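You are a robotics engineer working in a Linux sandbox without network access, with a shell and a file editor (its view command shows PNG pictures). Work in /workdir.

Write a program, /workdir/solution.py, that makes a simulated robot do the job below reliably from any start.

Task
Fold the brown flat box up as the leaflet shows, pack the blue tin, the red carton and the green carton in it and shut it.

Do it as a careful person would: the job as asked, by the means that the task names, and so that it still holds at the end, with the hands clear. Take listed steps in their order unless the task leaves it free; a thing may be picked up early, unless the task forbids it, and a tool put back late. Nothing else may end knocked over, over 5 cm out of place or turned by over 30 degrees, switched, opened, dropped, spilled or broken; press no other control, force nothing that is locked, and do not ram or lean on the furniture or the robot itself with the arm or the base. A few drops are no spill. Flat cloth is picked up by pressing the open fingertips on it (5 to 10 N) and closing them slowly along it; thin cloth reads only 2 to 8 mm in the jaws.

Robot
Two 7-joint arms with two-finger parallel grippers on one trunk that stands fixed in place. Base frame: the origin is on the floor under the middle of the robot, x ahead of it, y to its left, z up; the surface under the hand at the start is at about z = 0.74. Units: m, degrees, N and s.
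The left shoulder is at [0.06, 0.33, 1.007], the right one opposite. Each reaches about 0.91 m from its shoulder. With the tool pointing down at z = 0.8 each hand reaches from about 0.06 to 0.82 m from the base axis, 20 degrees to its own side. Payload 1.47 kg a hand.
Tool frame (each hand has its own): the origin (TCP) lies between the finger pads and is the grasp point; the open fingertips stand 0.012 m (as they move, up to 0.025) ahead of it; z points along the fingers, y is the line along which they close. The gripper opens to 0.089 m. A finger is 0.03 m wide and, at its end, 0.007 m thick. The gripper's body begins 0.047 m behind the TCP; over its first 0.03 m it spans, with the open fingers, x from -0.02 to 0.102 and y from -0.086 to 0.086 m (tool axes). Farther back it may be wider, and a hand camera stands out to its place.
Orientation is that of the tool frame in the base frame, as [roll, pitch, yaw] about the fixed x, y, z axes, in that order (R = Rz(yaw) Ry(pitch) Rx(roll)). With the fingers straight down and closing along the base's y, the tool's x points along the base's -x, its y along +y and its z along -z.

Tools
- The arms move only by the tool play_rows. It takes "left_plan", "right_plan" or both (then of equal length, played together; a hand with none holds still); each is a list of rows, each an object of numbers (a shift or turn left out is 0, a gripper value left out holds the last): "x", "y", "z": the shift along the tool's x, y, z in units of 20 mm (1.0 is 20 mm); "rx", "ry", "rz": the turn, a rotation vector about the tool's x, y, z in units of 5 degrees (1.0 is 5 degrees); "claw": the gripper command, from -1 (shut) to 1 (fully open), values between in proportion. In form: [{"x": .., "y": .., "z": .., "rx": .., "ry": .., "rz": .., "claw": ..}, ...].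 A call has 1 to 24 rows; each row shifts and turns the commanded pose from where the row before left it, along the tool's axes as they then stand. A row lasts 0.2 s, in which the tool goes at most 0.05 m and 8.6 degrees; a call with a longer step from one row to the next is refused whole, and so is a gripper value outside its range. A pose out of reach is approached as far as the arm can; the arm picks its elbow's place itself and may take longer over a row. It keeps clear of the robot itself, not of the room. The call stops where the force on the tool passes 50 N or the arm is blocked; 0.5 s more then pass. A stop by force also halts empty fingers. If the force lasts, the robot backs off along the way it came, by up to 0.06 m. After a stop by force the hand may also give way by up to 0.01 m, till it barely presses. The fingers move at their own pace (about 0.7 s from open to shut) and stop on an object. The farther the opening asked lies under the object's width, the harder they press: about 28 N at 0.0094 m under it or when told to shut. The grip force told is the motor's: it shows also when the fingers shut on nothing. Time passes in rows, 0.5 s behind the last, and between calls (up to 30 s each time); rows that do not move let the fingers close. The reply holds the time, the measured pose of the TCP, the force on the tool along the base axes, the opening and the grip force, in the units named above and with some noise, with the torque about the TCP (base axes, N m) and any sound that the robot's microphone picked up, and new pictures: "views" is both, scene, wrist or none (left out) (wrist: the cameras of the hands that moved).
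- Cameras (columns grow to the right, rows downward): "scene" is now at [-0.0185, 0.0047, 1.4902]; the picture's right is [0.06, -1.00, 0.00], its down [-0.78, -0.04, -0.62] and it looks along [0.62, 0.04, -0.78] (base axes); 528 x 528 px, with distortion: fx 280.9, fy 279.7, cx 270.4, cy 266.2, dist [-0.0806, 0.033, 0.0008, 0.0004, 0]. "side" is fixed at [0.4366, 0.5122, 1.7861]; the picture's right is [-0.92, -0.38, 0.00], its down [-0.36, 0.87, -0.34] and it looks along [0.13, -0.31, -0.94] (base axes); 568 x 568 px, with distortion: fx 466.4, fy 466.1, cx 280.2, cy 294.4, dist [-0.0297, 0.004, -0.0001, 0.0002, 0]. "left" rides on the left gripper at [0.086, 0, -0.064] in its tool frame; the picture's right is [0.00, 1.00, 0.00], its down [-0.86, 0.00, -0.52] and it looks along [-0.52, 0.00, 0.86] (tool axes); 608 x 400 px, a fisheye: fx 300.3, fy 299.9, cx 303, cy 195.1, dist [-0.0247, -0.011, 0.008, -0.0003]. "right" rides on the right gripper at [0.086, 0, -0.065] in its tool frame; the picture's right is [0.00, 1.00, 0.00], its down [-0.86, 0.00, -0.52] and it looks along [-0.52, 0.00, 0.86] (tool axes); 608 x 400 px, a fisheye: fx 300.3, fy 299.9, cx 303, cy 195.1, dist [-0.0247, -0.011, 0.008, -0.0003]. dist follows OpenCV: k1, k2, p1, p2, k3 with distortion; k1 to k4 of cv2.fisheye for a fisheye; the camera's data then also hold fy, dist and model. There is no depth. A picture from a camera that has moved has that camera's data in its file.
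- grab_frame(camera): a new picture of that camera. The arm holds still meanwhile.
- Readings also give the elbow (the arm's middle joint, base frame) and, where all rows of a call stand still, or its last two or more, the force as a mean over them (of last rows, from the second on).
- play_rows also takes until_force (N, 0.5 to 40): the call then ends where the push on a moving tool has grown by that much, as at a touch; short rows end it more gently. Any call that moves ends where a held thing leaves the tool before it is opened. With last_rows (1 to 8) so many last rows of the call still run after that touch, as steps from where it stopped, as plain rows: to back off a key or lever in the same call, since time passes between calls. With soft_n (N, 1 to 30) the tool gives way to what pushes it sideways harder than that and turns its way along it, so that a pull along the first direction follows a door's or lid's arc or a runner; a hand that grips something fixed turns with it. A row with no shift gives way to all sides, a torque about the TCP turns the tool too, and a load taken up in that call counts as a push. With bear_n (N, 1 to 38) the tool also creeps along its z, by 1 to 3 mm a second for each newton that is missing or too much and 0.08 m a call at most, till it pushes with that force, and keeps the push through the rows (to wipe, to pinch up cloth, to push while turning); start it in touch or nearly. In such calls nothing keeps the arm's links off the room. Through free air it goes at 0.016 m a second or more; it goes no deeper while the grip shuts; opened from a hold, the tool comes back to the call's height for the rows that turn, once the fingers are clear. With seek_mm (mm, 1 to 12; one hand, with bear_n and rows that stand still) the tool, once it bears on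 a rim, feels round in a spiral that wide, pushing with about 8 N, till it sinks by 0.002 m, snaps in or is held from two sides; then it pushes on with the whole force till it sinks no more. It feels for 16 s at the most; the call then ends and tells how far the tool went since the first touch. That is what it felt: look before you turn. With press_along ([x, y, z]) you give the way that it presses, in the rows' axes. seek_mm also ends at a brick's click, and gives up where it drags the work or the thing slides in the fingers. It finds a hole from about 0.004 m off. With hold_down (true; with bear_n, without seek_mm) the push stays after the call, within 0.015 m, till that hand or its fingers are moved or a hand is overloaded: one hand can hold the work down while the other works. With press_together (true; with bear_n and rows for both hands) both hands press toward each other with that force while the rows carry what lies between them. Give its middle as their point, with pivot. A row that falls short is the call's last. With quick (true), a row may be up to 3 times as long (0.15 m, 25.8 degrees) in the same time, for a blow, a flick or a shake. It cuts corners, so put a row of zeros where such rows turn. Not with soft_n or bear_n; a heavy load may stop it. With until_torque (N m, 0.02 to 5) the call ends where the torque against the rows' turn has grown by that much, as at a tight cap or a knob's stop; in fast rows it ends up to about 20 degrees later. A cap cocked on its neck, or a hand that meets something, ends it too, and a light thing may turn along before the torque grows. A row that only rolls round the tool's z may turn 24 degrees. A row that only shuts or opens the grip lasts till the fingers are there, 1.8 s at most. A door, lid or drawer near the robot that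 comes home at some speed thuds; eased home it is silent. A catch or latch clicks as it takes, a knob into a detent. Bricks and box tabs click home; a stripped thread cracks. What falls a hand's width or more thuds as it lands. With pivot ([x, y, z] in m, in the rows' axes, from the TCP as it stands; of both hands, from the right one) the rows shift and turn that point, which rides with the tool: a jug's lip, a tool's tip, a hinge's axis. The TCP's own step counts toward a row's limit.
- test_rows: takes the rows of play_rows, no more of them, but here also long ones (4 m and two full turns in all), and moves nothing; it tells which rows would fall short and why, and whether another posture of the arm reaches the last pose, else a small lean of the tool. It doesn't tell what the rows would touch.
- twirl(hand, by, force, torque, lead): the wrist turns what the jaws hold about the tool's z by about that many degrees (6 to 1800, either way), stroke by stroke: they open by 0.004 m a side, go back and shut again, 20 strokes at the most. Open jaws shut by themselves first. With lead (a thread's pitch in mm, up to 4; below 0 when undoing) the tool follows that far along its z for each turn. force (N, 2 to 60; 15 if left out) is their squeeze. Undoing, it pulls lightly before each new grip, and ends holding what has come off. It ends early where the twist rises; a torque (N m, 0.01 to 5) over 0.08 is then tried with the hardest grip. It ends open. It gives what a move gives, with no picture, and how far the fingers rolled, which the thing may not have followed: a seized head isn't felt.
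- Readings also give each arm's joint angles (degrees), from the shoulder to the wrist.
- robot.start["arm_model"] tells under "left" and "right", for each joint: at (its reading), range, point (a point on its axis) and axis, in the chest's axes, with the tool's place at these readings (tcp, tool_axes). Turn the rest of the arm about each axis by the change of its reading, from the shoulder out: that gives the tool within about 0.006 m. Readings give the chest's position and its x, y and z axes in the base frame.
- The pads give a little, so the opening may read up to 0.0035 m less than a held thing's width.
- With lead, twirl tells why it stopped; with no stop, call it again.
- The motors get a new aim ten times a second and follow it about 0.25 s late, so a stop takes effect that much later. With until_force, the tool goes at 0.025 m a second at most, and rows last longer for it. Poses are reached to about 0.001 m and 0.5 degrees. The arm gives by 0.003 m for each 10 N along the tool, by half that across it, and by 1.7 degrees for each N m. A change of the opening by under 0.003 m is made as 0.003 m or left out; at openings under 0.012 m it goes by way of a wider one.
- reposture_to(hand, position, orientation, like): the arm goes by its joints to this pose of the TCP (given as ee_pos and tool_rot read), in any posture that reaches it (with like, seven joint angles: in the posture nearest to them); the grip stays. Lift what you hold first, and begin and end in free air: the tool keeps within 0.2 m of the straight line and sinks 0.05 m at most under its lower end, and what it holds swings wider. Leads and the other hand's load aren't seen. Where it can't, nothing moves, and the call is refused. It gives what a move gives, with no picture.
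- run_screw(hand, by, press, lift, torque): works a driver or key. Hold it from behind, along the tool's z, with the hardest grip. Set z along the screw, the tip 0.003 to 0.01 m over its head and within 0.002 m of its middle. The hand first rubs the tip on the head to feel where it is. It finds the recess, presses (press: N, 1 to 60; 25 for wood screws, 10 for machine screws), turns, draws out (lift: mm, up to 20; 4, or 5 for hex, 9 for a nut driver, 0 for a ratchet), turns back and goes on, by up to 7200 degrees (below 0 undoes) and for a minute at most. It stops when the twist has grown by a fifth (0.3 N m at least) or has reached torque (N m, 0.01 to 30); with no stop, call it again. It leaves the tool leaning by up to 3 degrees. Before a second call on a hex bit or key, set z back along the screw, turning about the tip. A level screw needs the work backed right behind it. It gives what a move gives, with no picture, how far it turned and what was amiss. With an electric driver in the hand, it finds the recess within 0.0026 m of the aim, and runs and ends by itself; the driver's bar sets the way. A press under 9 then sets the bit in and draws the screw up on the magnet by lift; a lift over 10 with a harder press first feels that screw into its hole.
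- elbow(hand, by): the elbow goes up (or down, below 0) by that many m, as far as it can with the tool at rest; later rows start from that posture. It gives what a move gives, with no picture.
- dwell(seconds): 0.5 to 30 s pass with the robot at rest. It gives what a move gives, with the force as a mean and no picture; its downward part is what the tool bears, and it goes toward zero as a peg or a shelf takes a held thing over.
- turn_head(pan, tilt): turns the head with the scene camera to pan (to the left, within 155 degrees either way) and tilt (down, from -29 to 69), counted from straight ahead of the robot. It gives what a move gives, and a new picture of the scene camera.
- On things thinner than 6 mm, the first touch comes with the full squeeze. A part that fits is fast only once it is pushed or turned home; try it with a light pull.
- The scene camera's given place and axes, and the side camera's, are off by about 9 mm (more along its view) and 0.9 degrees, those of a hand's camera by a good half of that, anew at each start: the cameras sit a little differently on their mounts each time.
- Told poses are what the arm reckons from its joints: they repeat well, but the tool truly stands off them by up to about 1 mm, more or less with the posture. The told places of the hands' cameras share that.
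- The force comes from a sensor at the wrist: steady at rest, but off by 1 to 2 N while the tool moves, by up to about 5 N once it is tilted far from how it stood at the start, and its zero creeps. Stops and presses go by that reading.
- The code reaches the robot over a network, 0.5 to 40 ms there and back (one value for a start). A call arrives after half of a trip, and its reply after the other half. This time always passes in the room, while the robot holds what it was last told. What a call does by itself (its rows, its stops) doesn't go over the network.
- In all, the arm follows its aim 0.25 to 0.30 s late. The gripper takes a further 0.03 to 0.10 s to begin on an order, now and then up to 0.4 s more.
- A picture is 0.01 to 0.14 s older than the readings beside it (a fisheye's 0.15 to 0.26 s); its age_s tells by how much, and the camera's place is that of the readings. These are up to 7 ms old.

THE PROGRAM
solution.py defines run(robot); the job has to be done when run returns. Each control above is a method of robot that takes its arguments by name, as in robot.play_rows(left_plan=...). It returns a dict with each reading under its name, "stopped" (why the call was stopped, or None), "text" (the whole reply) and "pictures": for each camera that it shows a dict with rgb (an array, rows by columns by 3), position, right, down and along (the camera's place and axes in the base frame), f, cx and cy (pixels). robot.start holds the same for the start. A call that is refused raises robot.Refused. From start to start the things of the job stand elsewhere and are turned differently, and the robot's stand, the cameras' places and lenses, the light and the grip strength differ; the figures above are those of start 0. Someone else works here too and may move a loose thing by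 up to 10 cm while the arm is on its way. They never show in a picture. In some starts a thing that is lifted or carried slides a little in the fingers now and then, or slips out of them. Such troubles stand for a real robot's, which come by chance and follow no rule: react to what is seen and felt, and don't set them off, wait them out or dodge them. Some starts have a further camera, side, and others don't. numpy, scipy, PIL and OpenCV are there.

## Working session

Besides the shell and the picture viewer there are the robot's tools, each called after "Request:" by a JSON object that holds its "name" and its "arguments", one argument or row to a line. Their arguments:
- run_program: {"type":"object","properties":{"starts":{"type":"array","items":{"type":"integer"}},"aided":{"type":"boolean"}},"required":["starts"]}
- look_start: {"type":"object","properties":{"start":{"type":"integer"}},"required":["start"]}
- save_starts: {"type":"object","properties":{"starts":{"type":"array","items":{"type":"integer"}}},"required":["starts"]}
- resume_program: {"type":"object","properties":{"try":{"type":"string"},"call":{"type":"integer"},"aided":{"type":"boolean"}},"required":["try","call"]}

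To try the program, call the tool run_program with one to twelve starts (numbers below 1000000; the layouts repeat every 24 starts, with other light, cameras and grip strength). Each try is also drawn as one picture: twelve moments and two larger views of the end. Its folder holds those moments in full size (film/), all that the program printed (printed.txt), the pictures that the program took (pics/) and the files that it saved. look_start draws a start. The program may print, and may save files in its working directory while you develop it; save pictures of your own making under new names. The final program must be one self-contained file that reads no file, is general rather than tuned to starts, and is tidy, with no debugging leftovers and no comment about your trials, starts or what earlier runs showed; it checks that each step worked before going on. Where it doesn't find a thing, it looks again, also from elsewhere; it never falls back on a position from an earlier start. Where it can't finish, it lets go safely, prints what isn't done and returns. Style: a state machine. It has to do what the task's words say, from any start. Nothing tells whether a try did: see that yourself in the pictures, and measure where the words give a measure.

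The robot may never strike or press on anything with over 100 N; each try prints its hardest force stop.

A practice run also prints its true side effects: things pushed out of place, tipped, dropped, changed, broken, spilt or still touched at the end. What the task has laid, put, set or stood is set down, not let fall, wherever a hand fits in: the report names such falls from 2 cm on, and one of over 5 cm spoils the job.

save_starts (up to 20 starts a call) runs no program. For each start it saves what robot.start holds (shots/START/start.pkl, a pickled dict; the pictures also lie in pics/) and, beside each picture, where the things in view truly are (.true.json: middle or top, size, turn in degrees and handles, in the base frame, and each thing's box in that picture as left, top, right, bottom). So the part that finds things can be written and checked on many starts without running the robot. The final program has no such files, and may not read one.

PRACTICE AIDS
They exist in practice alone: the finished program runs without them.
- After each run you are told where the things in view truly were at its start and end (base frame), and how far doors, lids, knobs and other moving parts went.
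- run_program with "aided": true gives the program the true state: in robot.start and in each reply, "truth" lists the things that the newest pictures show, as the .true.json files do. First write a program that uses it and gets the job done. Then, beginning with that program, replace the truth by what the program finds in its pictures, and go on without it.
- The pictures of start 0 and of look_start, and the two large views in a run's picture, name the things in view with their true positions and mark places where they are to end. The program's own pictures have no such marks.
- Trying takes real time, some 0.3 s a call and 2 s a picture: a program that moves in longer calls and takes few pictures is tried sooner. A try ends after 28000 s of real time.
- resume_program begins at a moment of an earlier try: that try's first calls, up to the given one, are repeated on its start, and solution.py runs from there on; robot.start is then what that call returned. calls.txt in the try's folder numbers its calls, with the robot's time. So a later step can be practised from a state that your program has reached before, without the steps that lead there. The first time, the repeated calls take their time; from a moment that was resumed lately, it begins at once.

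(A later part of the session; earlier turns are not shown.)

```bash
cd /workdir; wc -l src/*.py; ls
```

```text
  103 src/a_base.py
  215 src/b_motion.py
   91 src/c_box.py
  229 src/d_sight.py
  100 src/e_site.py
  620 src/f_job.py
   57 src/g_run.py
 1415 total
B
L
LL
dev
mont.py
pics
runs
shots
solution.py
src
start0
v
vis.py
```

```bash
cd /workdir; cat src/a_base.py src/b_motion.py
```

```text
"""Folds a flat mailer box, packs three goods in it and shuts it.

Lengths are in mm, angles in degrees and forces in N. Poses are 4 x 4 matrices.
The box's own frame has its origin on the table under the middle of the floor
panel, y toward the lid and x toward the side that lies far from the robot.
"""
from contextlib import suppress
from itertools import product, zip_longest

import cv2
import numpy as np
from scipy.spatial.distance import cdist
from scipy.spatial.transform import Rotation

X, Y, Z = np.eye(3)


# ---------------------------------------------------------------- geometry

def sin(angle):
    return np.sin(np.radians(angle))


def cos(angle):
    return np.cos(np.radians(angle))


def wrap(angle):
    return (angle + 180) % 360 - 180


def heading(vector):
    return np.degrees(np.arctan2(vector[1], vector[0]))


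def level(angle):
    """The level unit vector with that heading."""
    return np.array([cos(angle), sin(angle), 0.0 * angle])


def frame(axes=np.eye(3), origin=(0, 0, 0)):
    pose = np.eye(4)
    pose[:3, :3], pose[:3, 3] = axes, origin
    return pose


def shift(*vector):
    return frame(origin=np.ravel(vector))


def turn(axis, angle, about=(0, 0, 0)):
    axes = Rotation.from_rotvec(np.radians(angle) * np.asarray(axis, float)).as_matrix()
    return frame(axes, about - axes @ about)


def carry(pose, points):
    return np.asarray(points, float) @ pose[:3, :3].T + pose[:3, 3]


def difference(start, end):
    """The shift and the rotation vector from one pose to another, in the first one's axes."""
    step = np.linalg.inv(start) @ end
    return step[:3, 3], np.degrees(Rotation.from_matrix(step[:3, :3]).as_rotvec())


def pointing(camera, lean=0, toward=0):
    """A hand that points down, its camera on one heading and its body leaning toward another."""
    down = frame(np.column_stack([level(camera), level(camera - 90), -Z]))
    return turn(level(toward + 90), lean) @ down


def lengthwise(yaw):
    """A hand that points down on a long thing, its camera at the end that is easier to reach."""
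    return pointing(wrap(2 * (yaw - 25)) / 2 + 25)


def tip_ahead(opening):
    """How far the fingertips stand ahead of the TCP."""
    return np.sqrt(55 ** 2 - (opening / 2 - 9) ** 2) - 29.9


TIP = tip_ahead(0)
FINGER = 15           # half a finger's width
OPEN = 89
CAMERA = 86, 0, -64   # its place on the hand
WRIST = 247           # from the TCP back to the wrist
WRIST_OFFSET = 76     # and from there across to the forearm's end


def place(point, attitude, spot=(0, 0, TIP)):
    """The pose with that attitude which brings a spot of the hand to a point."""
    axes = attitude[:3, :3]
    return frame(axes, np.asarray(point, float) - axes @ spot)


def foremost(attitude, direction):
    """The spot of the shut fingertips that meets first what lies in that direction."""
    across = np.clip(3 * np.asarray(direction) @ attitude[:3, :2], -1, 1)
    return (FINGER * across[0], 6.5 * across[1], TIP)


def aligned(x, z):
    return frame(np.column_stack([x, np.cross(z, x), z]))


# ------------------------------------------------------------------ motion

class Trouble(Exception):
    """A step did not go as it should."""


class LostHold(Trouble):
    """What was between the fingers has left them."""


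def check(fact, trouble):
    if not fact:
        raise Trouble(trouble)


def coax(move, *arguments, **options):
    """Takes a move up again where card that springs about in the fingers has stopped it."""
    for _ in range(3):
        with suppress(Trouble):
            return move(*arguments, **options)


class Hand:
    """One arm: its readings, the pose that it was last sent to, and its moves."""

    def __init__(self, body, side):
        self.body, self.side = body, side
        self.outward = 1 if side == "left" else -1
        chest = np.array(body.reading["chest position"])
        self.shoulder = 1000 * (chest + body.reading["arm_model"][side]["point"][0])
        self.aim = self.pose
        self.pressing = False
        self.drawn = np.zeros(3)      # how far the hand has drawn back while it presses

    def read(self, name):
        return self.body.reading[f"{self.side}_{name}"]

    @property
    def pose(self):
        axes = Rotation.from_euler("xyz", self.read("tool_rot"), degrees=True).as_matrix()
        return frame(axes, 1000 * np.array(self.read("ee_pos")))

    @property
    def force(self):
        return np.array(self.read("contact_force"))

    @property
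    def opening(self):
        return 1000 * self.read("grip_width")

    @property
    def holds(self):
        return self.read("gripper_force") > 5 and self.opening > 1

    @property
    def height(self):
        """How far the fingertips are above the table."""
        return carry(self.pose, (0, 0, tip_ahead(self.opening)))[2] - TABLE

    def rows(self, path, step=45, spin=8.4, openings=()):
        """Rows through the poses. The jaws set out for each opening as its pose is reached."""
        rows, last = [], self.aim
        for goal, opening in zip_longest(path, openings):
            move, twist = difference(last, goal)
            count = int(np.ceil(max(np.linalg.norm(move) / step, np.linalg.norm(twist) / spin, 1)))
            back = Rotation.from_rotvec(-np.radians(twist) / count).as_matrix()
            for _ in range(count):
                values = np.r_[move / count / 20, twist / count / 5]
                rows.append(dict(zip(("x", "y", "z", "rx", "ry", "rz"), values.tolist())))
                move = back @ move
            if opening is not None:
                rows[-1]["claw"] = float(np.clip(2 * opening / OPEN - 1, -1, 1))
            last = goal
        return rows

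    def arrive(self, goal):
        """Makes sure that the hand is at its goal, as far as it doesn't give way to a load."""
        move, twist = difference(self.pose, goal)
        slack = np.linalg.norm(self.force)
        there = np.linalg.norm(move) < 8 + slack and np.linalg.norm(twist) < 3 + slack / 5
        self.aim = goal if there else self.pose
        check(there, f"the {self.side} hand fell short of a pose")

    def move(self, path, step=45, spin=8.4, openings=()):
        """Goes through the poses, by at most a step and a spin a row."""
        self.body.play({self: self.rows(path, step, spin, openings)})
        self.arrive(path[-1])

    def feel(self, goal, force, step=3):
        """Goes toward a goal till it meets a force. True if it did."""
        if self.body.play({self: self.rows([goal], step)}, until_force=force):
            return True
        self.arrive(goal)
        return False

    def weigh(self, seconds=1):
        """The mean force on the hand while it rests for a while."""
        self.body.wait(seconds)
        return self.force

    def grip(self, opening):
        self.move([self.aim], openings=[opening])

    def press(self, force, drag=(0, 0, 0)):
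        """Bears down on what the hand touches, and goes on doing so while the other one works.

        The load bends the arm outward, so the hand draws back till it drags only as asked.
        """
        self.drawn, draw = np.zeros(3), -0.15 * force * level(self.bearing(self.pose))
        for _ in range(4):
            self.drawn += draw
            path = [shift(part * draw) @ self.aim for part in (0.25, 0.5, 0.75, 1)]
            self.body.play({self: self.rows(path)}, bear_n=force, hold_down=True,
                           press_along=(-Z @ self.pose[:3, :3]).tolist())
            draw = 0.4 * (self.force + drag) * (1, 1, 0)
            if np.linalg.norm(draw) < 1:
                break
        self.pressing = True

    def release(self):
        if self.pressing:
            self.aim = self.pose
            path = [shift(z * Z - self.drawn) @ self.aim for z in (18, 35)]
            self.body.play({self: self.rows(path, 6)})
            self.aim = self.pose

    def bearing(self, pose):
        """The heading of the wrist from the shoulder."""
        return heading(carry(pose, (0, 0, -WRIST)) - self.shoulder)

    def split(self, pose):
        """A pose's lean as a rotation vector, its camera's heading, and that from the arm's."""
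        tilt = np.cross(-Z, pose[:3, 2])
        tilt *= np.arctan2(np.linalg.norm(tilt), -pose[2, 2]) / max(np.linalg.norm(tilt), 1e-9)
        camera = heading(Rotation.from_rotvec(-tilt).apply(pose[:3, 0]))
        return tilt, camera, wrap(camera - self.bearing(pose))

    def way(self, start, goal):
        """Poses from one to another that turn the wrist the way in which it doesn't wind up."""
        (tilt0, camera0, wrist0), (tilt1, camera1, wrist1) = self.split(start), self.split(goal)
        joint = self.read("joint angles")[6] * self.outward
        if abs(joint) > 100:
            wrist0 = joint + wrap(wrist0 - joint)
        roll = wrist1 - wrist0 + wrap(camera1 - camera0 - wrist1 + wrist0)
        count = int(np.ceil(max(np.linalg.norm(goal[:3, 3] - start[:3, 3]) / 42, 1,
                                np.hypot(roll, np.degrees(np.linalg.norm(tilt1 - tilt0))) / 7.8)))
        path = []
        for part in np.arange(1, count + 1) / count:
            lean = Rotation.from_rotvec(tilt0 + part * (tilt1 - tilt0)).as_matrix()
            path.append(frame(lean @ pointing(camera0 + part * roll)[:3, :3],
                              start[:3, 3] + part * (goal[:3, 3] - start[:3, 3])))
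        return path

    def travel(self, goal, height, opening=None):
        """Up to a height above the table, across, and down to the goal."""
        self.release()
        start, over = (shift(0, 0, max(0, TABLE + height - pose[2, 3])) @ pose
                       for pose in (self.aim, goal))
        self.move([start, *self.way(start, over), goal], openings=[None, opening])


class Body:
    """The robot: its two hands, its latest readings and what it has heard."""

    def __init__(self, robot):
        self.robot = robot
        self.reading = dict(robot.start)
        self.hands = self.left, self.right = Hand(self, "left"), Hand(self, "right")
        self.clicks = 0

    def call(self, name, **arguments):
        try:
            reply = getattr(self.robot, name)(**arguments)
        except self.robot.Refused as refusal:
            raise Trouble(f"{name} was refused: {refusal}") from None
        self.reading.update(reply)
        self.clicks += sum(line.count("click") for line in reply["text"].splitlines()
                           if line.startswith("heard"))
        if reply["stopped"]:
            for hand in self.hands:
                hand.aim = hand.pose
        return reply

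    def play(self, plans, **options):
        """Plays rows for one hand or both. True if the force that was waited for ended them."""
        count = max(map(len, plans.values()))
        for hand in plans:
            hand.pressing = False
        for first in range(0, count, 24):
            part = {f"{hand.side}_plan": (rows + [{}] * count)[first:min(first + 24, count)]
                    for hand, rows in plans.items()}
            stopped = self.call("play_rows", **part, **options)["stopped"]
            if stopped and "held thing" in stopped:
                raise LostHold(stopped)
            if stopped:
                check("as was asked" in stopped, stopped)
                return True
        return False

    def together(self, goals, opening=None):
        """Takes both hands through free air to their goals at once."""
        self.play({hand: hand.rows(hand.way(hand.aim, goal), openings=[opening])
                   for hand, goal in goals.items()})
        for hand, goal in goals.items():
            hand.arrive(goal)

    def wait(self, seconds):
        self.call("dwell", seconds=seconds)

    def views(self, *cameras):
        self.wait(0.5)
        return [View(camera, self.call("grab_frame", camera=camera)["pictures"][camera])
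                for camera in cameras]
```

```bash
cd /workdir; cat src/c_box.py src/d_sight.py
```

```text
# ----------------------------------------------------------------- the box

TABLE = 740.0         # the height of its top
CARD = 3.0            # thickness
WALL = 48.0           # a wall's height, from hinge to edge
HINGE_X, HINGE_Y = 101.5, 81.6
EAR_Y, WING_X = 78.2, 97.2
TOP_Y, INNER_Y, INNER_END = -129.5, -136.4, -183.5
LID_Y, FLAP_Y, FLAP_END = 129.7, 282.7, 322.7
RIDGE_Y, RIDGE_Z = -82.5, 50.0      # the outer edge of the rolled front wall
NEAR, FAR, FRONT, BACK = -1, 1, -1, 1
SIDE = {NEAR: "near", FAR: "far"}
END = {FRONT: "front", BACK: "back"}
GOODS = {             # length, width and height; place in the box
    "blue tin": ((124, 56, 19), (0, 41)),
    "red carton": ((96, 46, 20), (-36, -30)),
    "green carton": ((62, 42, 18), (53, -30)),
}


def mirrored(half):
    return half + [(-x, y) for x, y in half[::-1]]


def list_panels():
    """Each panel's parent, a point on its hinge, the hinge's axis and its outline when flat."""
    panels = {
        "floor": (None, (0, 0), X, mirrored([(HINGE_X, -HINGE_Y), (HINGE_X, HINGE_Y)])),
        "front wall": ("floor", (0, -HINGE_Y), -X, mirrored([(102, TOP_Y), (102, -HINGE_Y)])),
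        "wall top": ("front wall", (0, TOP_Y), -X, mirrored([(97.5, INNER_Y), (97.5, TOP_Y)])),
        "inner wall": ("wall top", (0, INNER_Y), -X, mirrored(
            [(41, INNER_END), (42, INNER_END - 2), (73, INNER_END - 2), (74, INNER_END),
             (97, INNER_END), (97, INNER_Y)])),
        "back wall": ("floor", (0, HINGE_Y), X, mirrored([(101.5, HINGE_Y), (101.5, LID_Y)])),
        "lid": ("back wall", (0, LID_Y), X, mirrored([(WING_X, LID_Y), (WING_X, FLAP_Y)])),
        "flap": ("lid", (0, FLAP_Y), X, mirrored([(92, FLAP_Y), (81, FLAP_END)])),
    }
    for s, side in SIDE.items():
        def sided(outline):
            return [(s * x, y) for x, y in outline][::s]
        rim = HINGE_X + WALL
        panels[f"{side} side"] = ("floor", (s * HINGE_X, 0), -s * Y, sided(
            [(HINGE_X, -EAR_Y), (rim, -EAR_Y), (rim, EAR_Y), (HINGE_X, EAR_Y)]))
        for e, reach in ((FRONT, 137), (BACK, 132)):
            ear = [(103.5, EAR_Y), (148, EAR_Y), (148, reach - 19), (138, reach), (103.5, reach)]
            panels[f"{side} {END[e]} ear"] = (f"{side} side", (0, e * EAR_Y), e * X,
                                              sided([(x, e * y) for x, y in ear][::e]))
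        panels[f"{side} wing"] = ("lid", (s * WING_X, 0), -s * Y, sided(
            [(WING_X, 135), (108, 139), (119, 148), (129, 162), (137.2, 179), (137.2, 261),
             (WING_X, 275)]))
    return panels


PANELS = list_panels()


def folding(name, angles):
    """The pose that takes a panel from the flat blank to where these folds put it."""
    parent, point, axis, _ = PANELS[name]
    if parent is None:
        return np.eye(4)
    return folding(parent, angles) @ turn(axis, angles.get(name, 0), (*point, CARD / 2))


def standing(box):
    """The frame of a box: a dict of its x, y and yaw, and of its folds by their panels' names."""
    return shift(box["x"], box["y"], TABLE) @ turn(Z, box["yaw"])


def list_rim():
    """Points along all panels' outlines: their panels, places and outlines' directions."""
    rim = []
    for number, (_, _, _, outline) in enumerate(PANELS.values()):
        corners = np.array([(*corner, CARD / 2) for corner in outline])
        for start, end in zip(corners, np.roll(corners, -1, axis=0)):
            length = np.linalg.norm(end - start)
            for part in np.linspace(0, 1, int(length / 7) + 1, endpoint=False):
                along = (end - start) / length
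                rim.append((number, start + part * (end - start), along * (part > 0)))
    return [np.array(column) for column in zip(*rim)]


RIM_PANEL, RIM, RIM_ALONG = list_rim()


def folded(box, panels, points):
    """Where points of the flat blank, each on the panel with that number, are on a box."""
    poses = standing(box) @ np.array([folding(name, box) for name in PANELS])
    return np.einsum("nij,...nj->...ni", poses[panels, :3, :3], points) + poses[panels, :3, 3]


# ------------------------------------------------------------------- sight

ROUGH = {"x": 30, "y": 30, "yaw": 5}      # how far the head camera may be wrong about the box


class View:
    """A picture, and the camera that took it."""

    def __init__(self, camera, picture):
        self.camera, self.lens = camera, picture
        self.pose = frame(np.column_stack([picture[axis] for axis in ("right", "down", "along")]),
                          1000 * np.array(picture["position"]))
        self.colour = cv2.GaussianBlur(picture["rgb"].astype(np.float32), (0, 0), 0.8)
        self.light = self.colour.mean(axis=2)
        brown = self.colour[..., 0] - self.colour[..., 2]
        self.warmth = brown / (3 * self.light + 15)
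        self.tan = brown / (self.light + np.percentile(self.light, 70)) / 1.5     # alike in shade

    def project(self, points, mount):
        """The pixels of some points, with the camera shifted and turned on its mount."""
        pose = self.pose @ frame(Rotation.from_rotvec(np.radians(mount[3:])).as_matrix(), mount[:3])
        x, y, z = np.moveaxis(carry(np.linalg.inv(pose), points), -1, 0)
        lens, k = self.lens, self.lens["dist"]
        if lens["model"] == "fisheye":
            radius = np.hypot(x, y) + 1e-9
            angle = np.minimum(np.arctan2(radius, z), 1.5)
            scale = angle * np.polyval([*k[3::-1], 1], angle ** 2) / radius
            u, v = x * scale, y * scale
        else:
            a, b = np.clip([x, y] / np.maximum(z, 1), -2, 2)
            square = a * a + b * b
            scale = np.polyval([k[4], k[1], k[0], 1], square)
            u = a * scale + 2 * k[2] * a * b + k[3] * (square + 2 * a * a)
            v = b * scale + 2 * k[3] * a * b + k[2] * (square + 2 * b * b)
        return np.stack([lens["cx"] + lens["f"] * u, lens["cy"] + lens["fy"] * v], axis=-1)


def sample(image, pixels):
    """An image's values at a grid of pixels; zero outside it."""
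    return cv2.remap(image, pixels.astype(np.float32), None, cv2.INTER_LINEAR)


class Sight:
    """Finds the box in pictures by the edges of its card against things of a cooler colour."""

    def __init__(self):
        self.mounts = {camera: np.zeros(6) for camera in ("left", "right", "scene")}

    def silhouette(self, view, box):
        """The rim's points that are seen against the background, their pixels and normals."""
        layers = RIM + np.array([-1, 0, 1])[:, None, None] * Z * CARD / 2
        pixels = view.project(folded(box, RIM_PANEL, np.r_[layers, [RIM + RIM_ALONG]]),
                              self.mounts[view.camera])
        covered = np.zeros(view.light.shape, np.uint8)
        for number in range(len(PANELS)):
            for outline in pixels[:3, RIM_PANEL == number]:
                cv2.fillPoly(covered, [np.int32(16 * outline)], 1, shift=4)
        along = pixels[3] - pixels[1]
        length = np.linalg.norm(along, axis=1, keepdims=True)
        size = np.array(covered.shape[::-1])
        found = []
        for side in (-1, 1):
            normal = side * along[:, ::-1] * (1, -1) / np.maximum(length, 1e-6)
            outer = np.argmax((pixels[:3] * normal).sum(axis=2), axis=0), np.arange(len(RIM))
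            edge = pixels[outer]
            beside = sample(covered, edge[:, None] + normal[:, None] * np.c_[[2.5, 5, 8]])
            keep = ((length[:, 0] > 0.1) & ~beside.any(axis=1)
                    & (edge > 8).all(axis=1) & (edge < size - 8).all(axis=1))
            found.append((RIM_PANEL[keep], layers[outer][keep], edge[keep], normal[keep]))
        return [np.concatenate(column) for column in zip(*found)]

    def match(self, view, box, reach):
        """The edges in the picture that lie within some pixels of the box's silhouette.

        Also gives the panels of all the silhouette's points that nothing black hides.
        """
        panels, points, pixels, normals = self.silhouette(view, box)
        offsets = np.arange(-reach - 3, reach + 3.1, 0.5)
        line = pixels[:, None] + normals[:, None] * offsets[:, None]
        if not len(line):
            return panels, points, pixels, normals, panels
        tan, light = sample(view.tan, line), sample(view.light, line)
        middle = offsets[4:-4]
        lit = np.minimum(light[:, :-8], light[:, 8:]) > 0.4 * np.percentile(light[:, 0], 60)
        drop = (tan[:, 1:-7] - tan[:, 7:-1]) * lit
        best = np.argmax((drop * np.exp(-0.5 * (middle / reach) ** 2))[:, 1:-1], axis=1) + 1
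        before, peak, after = (drop[np.arange(len(best)), best + step] for step in (-1, 0, 1))
        offset = middle[best] + (before - after) / np.minimum(before - 2 * peak + after, -1e-6) / 4
        keep = (peak > 0.025) & (peak >= before) & (peak >= after) & (np.minimum(before, after) > 0)
        return (panels[keep], points[keep], (pixels + normals * offset[:, None])[keep],
                normals[keep], panels[lit[:, len(middle) // 2]])

    def misses(self, view, box, matched):
        """By how many pixels the silhouette passes the edges that were matched to it."""
        panels, points, pixels, normals, _ = matched
        seen = view.project(folded(box, panels, points), self.mounts[view.camera])
        return ((seen - pixels) * normals).sum(axis=1)

    def solve(self, views, matches, box, guess, doubts, scale, cameras=()):
        """Adjusts the doubted figures of the box, and some cameras' mounts, to matched edges."""
        names = list(doubts)
        expected = np.r_[[guess[name] for name in names], np.zeros(6 * len(cameras))]
        spread = np.r_[list(doubts.values()), np.tile([6, 6, 6, 0.6, 0.6, 0.6], len(cameras))]

        def misses(values):
            box.update(zip(names, values))
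            self.mounts.update(zip(cameras, values[len(names):].reshape(-1, 6)))
            return np.concatenate([self.misses(view, box, matched)
                                   for view, matched in zip(views, matches)])

        values = np.concatenate([[box[name] for name in names], *map(self.mounts.get, cameras)])
        start = misses(values)
        slope = np.column_stack([misses(values + step) - start
                                 for step in 0.01 * np.diag(spread)]) / 0.01
        step, rest = np.zeros(len(values)), (expected - values) / spread
        for width in (4 * scale, 2 * scale, scale, scale):
            weighted = slope.T / (1 + ((start + slope @ step) / width) ** 2) / (1 + scale) ** 2
            stiffness = weighted @ slope + np.eye(len(values))
            step = np.linalg.solve(stiffness, rest - weighted @ start)
        misses(values + step * spread)

    def fit(self, views, guess, doubts, reaches=(24, 16, 10, 6, 4, 3)):
        """The box, near a guess, that suits the pictures best."""
        box = dict(guess)
        for reach in reaches:
            matches = [self.match(view, box, reach) for view in views]
            self.solve(views, matches, box, guess, doubts, reach / 5)
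        return box

    def locate(self, views, guess, doubts):
        """As fit, but each fold that is in much doubt is first tried over its whole range."""
        def merit(box):
            hits, share = self.support(views, box, reach=6)
            return hits - 0.5 * (hits / share - hits) if hits else -np.inf

        box = self.fit(views, guess, {name: doubts[name] for name in ("x", "y", "yaw")})
        for name in [name for name in doubts if name in PANELS and doubts[name] > 10]:
            angles = np.arange(0, min(guess[name] + 3 * doubts[name], 130), 5.0)
            box = max((dict(box, **{name: angle}) for angle in angles), key=merit)
        return self.fit(views, box, doubts, (16, 10, 6, 4, 3))

    def support(self, views, box, names=PANELS, reach=3):
        """How many points of these panels' silhouettes lie on edges, and what share that is."""
        numbers = [list(PANELS).index(name) for name in names]
        hits = total = 0
        for view in views:
            matched = self.match(view, box, reach)
            close = abs(self.misses(view, box, matched)) < 0.7 * reach
            hits += np.isin(matched[0][close], numbers).sum()
            total += np.isin(matched[4], numbers).sum()
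        return hits, hits / max(total, 1)

    def calibrate(self, views, guess):
        """Finds how the cameras sit on their mounts, from several views of the flat blank."""
        cameras = sorted({view.camera for view in views})
        matches = [self.match(view, self.fit([view], guess, ROUGH, (36, 24, 16, 10, 6)), 5)
                   for view in views]
        box = dict(guess)
        for reach in (6, 4, 3):
            self.solve(views, matches, box, guess, ROUGH, reach / 5, cameras)
            matches = [self.match(view, box, reach) for view in views]
        return box

    def from_above(self, view, image, height, middle, size, pitch):
        """An image laid out on a square of a level plane, and the places of its pixels."""
        steps = np.arange(-size / 2, size / 2, pitch)
        places = np.dstack(np.meshgrid(middle[0] + steps, middle[1] + steps, height, indexing="ij"))
        return sample(image, view.project(places, self.mounts[view.camera])), places

    def search(self, view, box, yaws, radius):
        """The box, looked for as far around as that: by its shape in warm colours, then by edges."""
        pitch, half = 6, 65
        middle = np.array([box["x"], box["y"]])
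        warmth, places = self.from_above(view, cv2.blur(view.warmth, (3, 3)), TABLE, middle,
                                         2 * (radius + half * pitch), pitch)
        table = np.percentile(warmth[np.linalg.norm(places[..., :2] - (550, 100), axis=2) < 350], 25)
        card = np.float32((warmth > table + 0.022) & (warmth < table + 0.2))
        eye, found = view.pose[:3, 3], []
        for yaw in yaws:
            rays = folded(dict(box, yaw=yaw), RIM_PANEL, RIM) - eye
            cast = (eye + rays * (TABLE - eye[2]) / rays[:, 2:])[:, :2] - middle
            shape = np.zeros((2 * half + 1,) * 2, np.float32)
            for number in range(len(PANELS)):
                outline = cast[RIM_PANEL == number, ::-1] / pitch + half
                cv2.fillPoly(shape, [np.int32(16 * outline)], 1, shift=4)
            ring = cv2.dilate(shape, np.ones((9, 9))) - shape
            scores = cv2.matchTemplate(card, shape / shape.sum() - ring / ring.sum(), cv2.TM_CCORR)
            _, score, _, (column, row) = cv2.minMaxLoc(scores)
            x, y, _ = places[row + half, column + half]
            found.append((score, dict(box, x=x, y=y, yaw=yaw)))
        found.sort(key=lambda candidate: -candidate[0])
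        boxes = [self.fit([view], guess, ROUGH, (8, 5, 3)) for _, guess in found[:10]]
        return max(boxes, key=lambda box: self.support([view], box)[0])

    def find_goods(self, view, name, near, radius, flat=True):
        """The middle and the heading of one of the goods, by its colour and its size, or None.

        One that needn't lie flat has to be seen from straight above.
        """
        (length, width, height), _ = GOODS[name]
        red, green, blue = np.moveaxis(np.log(view.colour + 4), -1, 0)
        tint = {"red carton": red - np.maximum(green, blue) - 0.2,
                "green carton": green - np.maximum(red, blue),
                "blue tin": blue - red + 0.25}[name]
        pitch = radius / 200
        layers = [self.from_above(view, tint, TABLE + 4 + z, near, 2 * radius, pitch)
                  for z in ((0, height) if flat else (28, 28))]
        lettering = np.ones((int(4 / pitch) * 2 + 1,) * 2)
        solid = np.minimum(*[cv2.morphologyEx(layer, cv2.MORPH_CLOSE, lettering)
                             for layer, _ in layers])
        places, found = np.float32(layers[0][1][..., :2]), []
        for least in np.arange(0.04, 0.8, 0.025):
            for outline in cv2.findContours(np.uint8(solid > least), cv2.RETR_LIST,
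                                            cv2.CHAIN_APPROX_SIMPLE)[0]:
                points = places[outline[:, 0, 1], outline[:, 0, 0]]
                middle, sides, angle = cv2.minAreaRect(points)
                misfit = np.array([max(sides) / length, min(sides) / width,
                                   cv2.contourArea(points, True) / (np.prod(sides) + 1)]) - 1
                if (abs(misfit) < (0.22 if flat else (0.45, 0.7, 0.25))).all():
                    found.append((1 / (0.05 + np.linalg.norm(misfit)), np.array(middle),
                                  angle + 90 * (sides[0] < sides[1])))
        if not found:
            return None
        merits, middles, angles = map(np.array, zip(*found))
        alike = np.linalg.norm(middles[:, None] - middles, axis=2) < 10
        weights = alike[np.argmax(alike @ merits)] * merits ** 2
        return weights @ middles / weights.sum(), heading(level(2 * angles)[:2] @ weights) / 2
```

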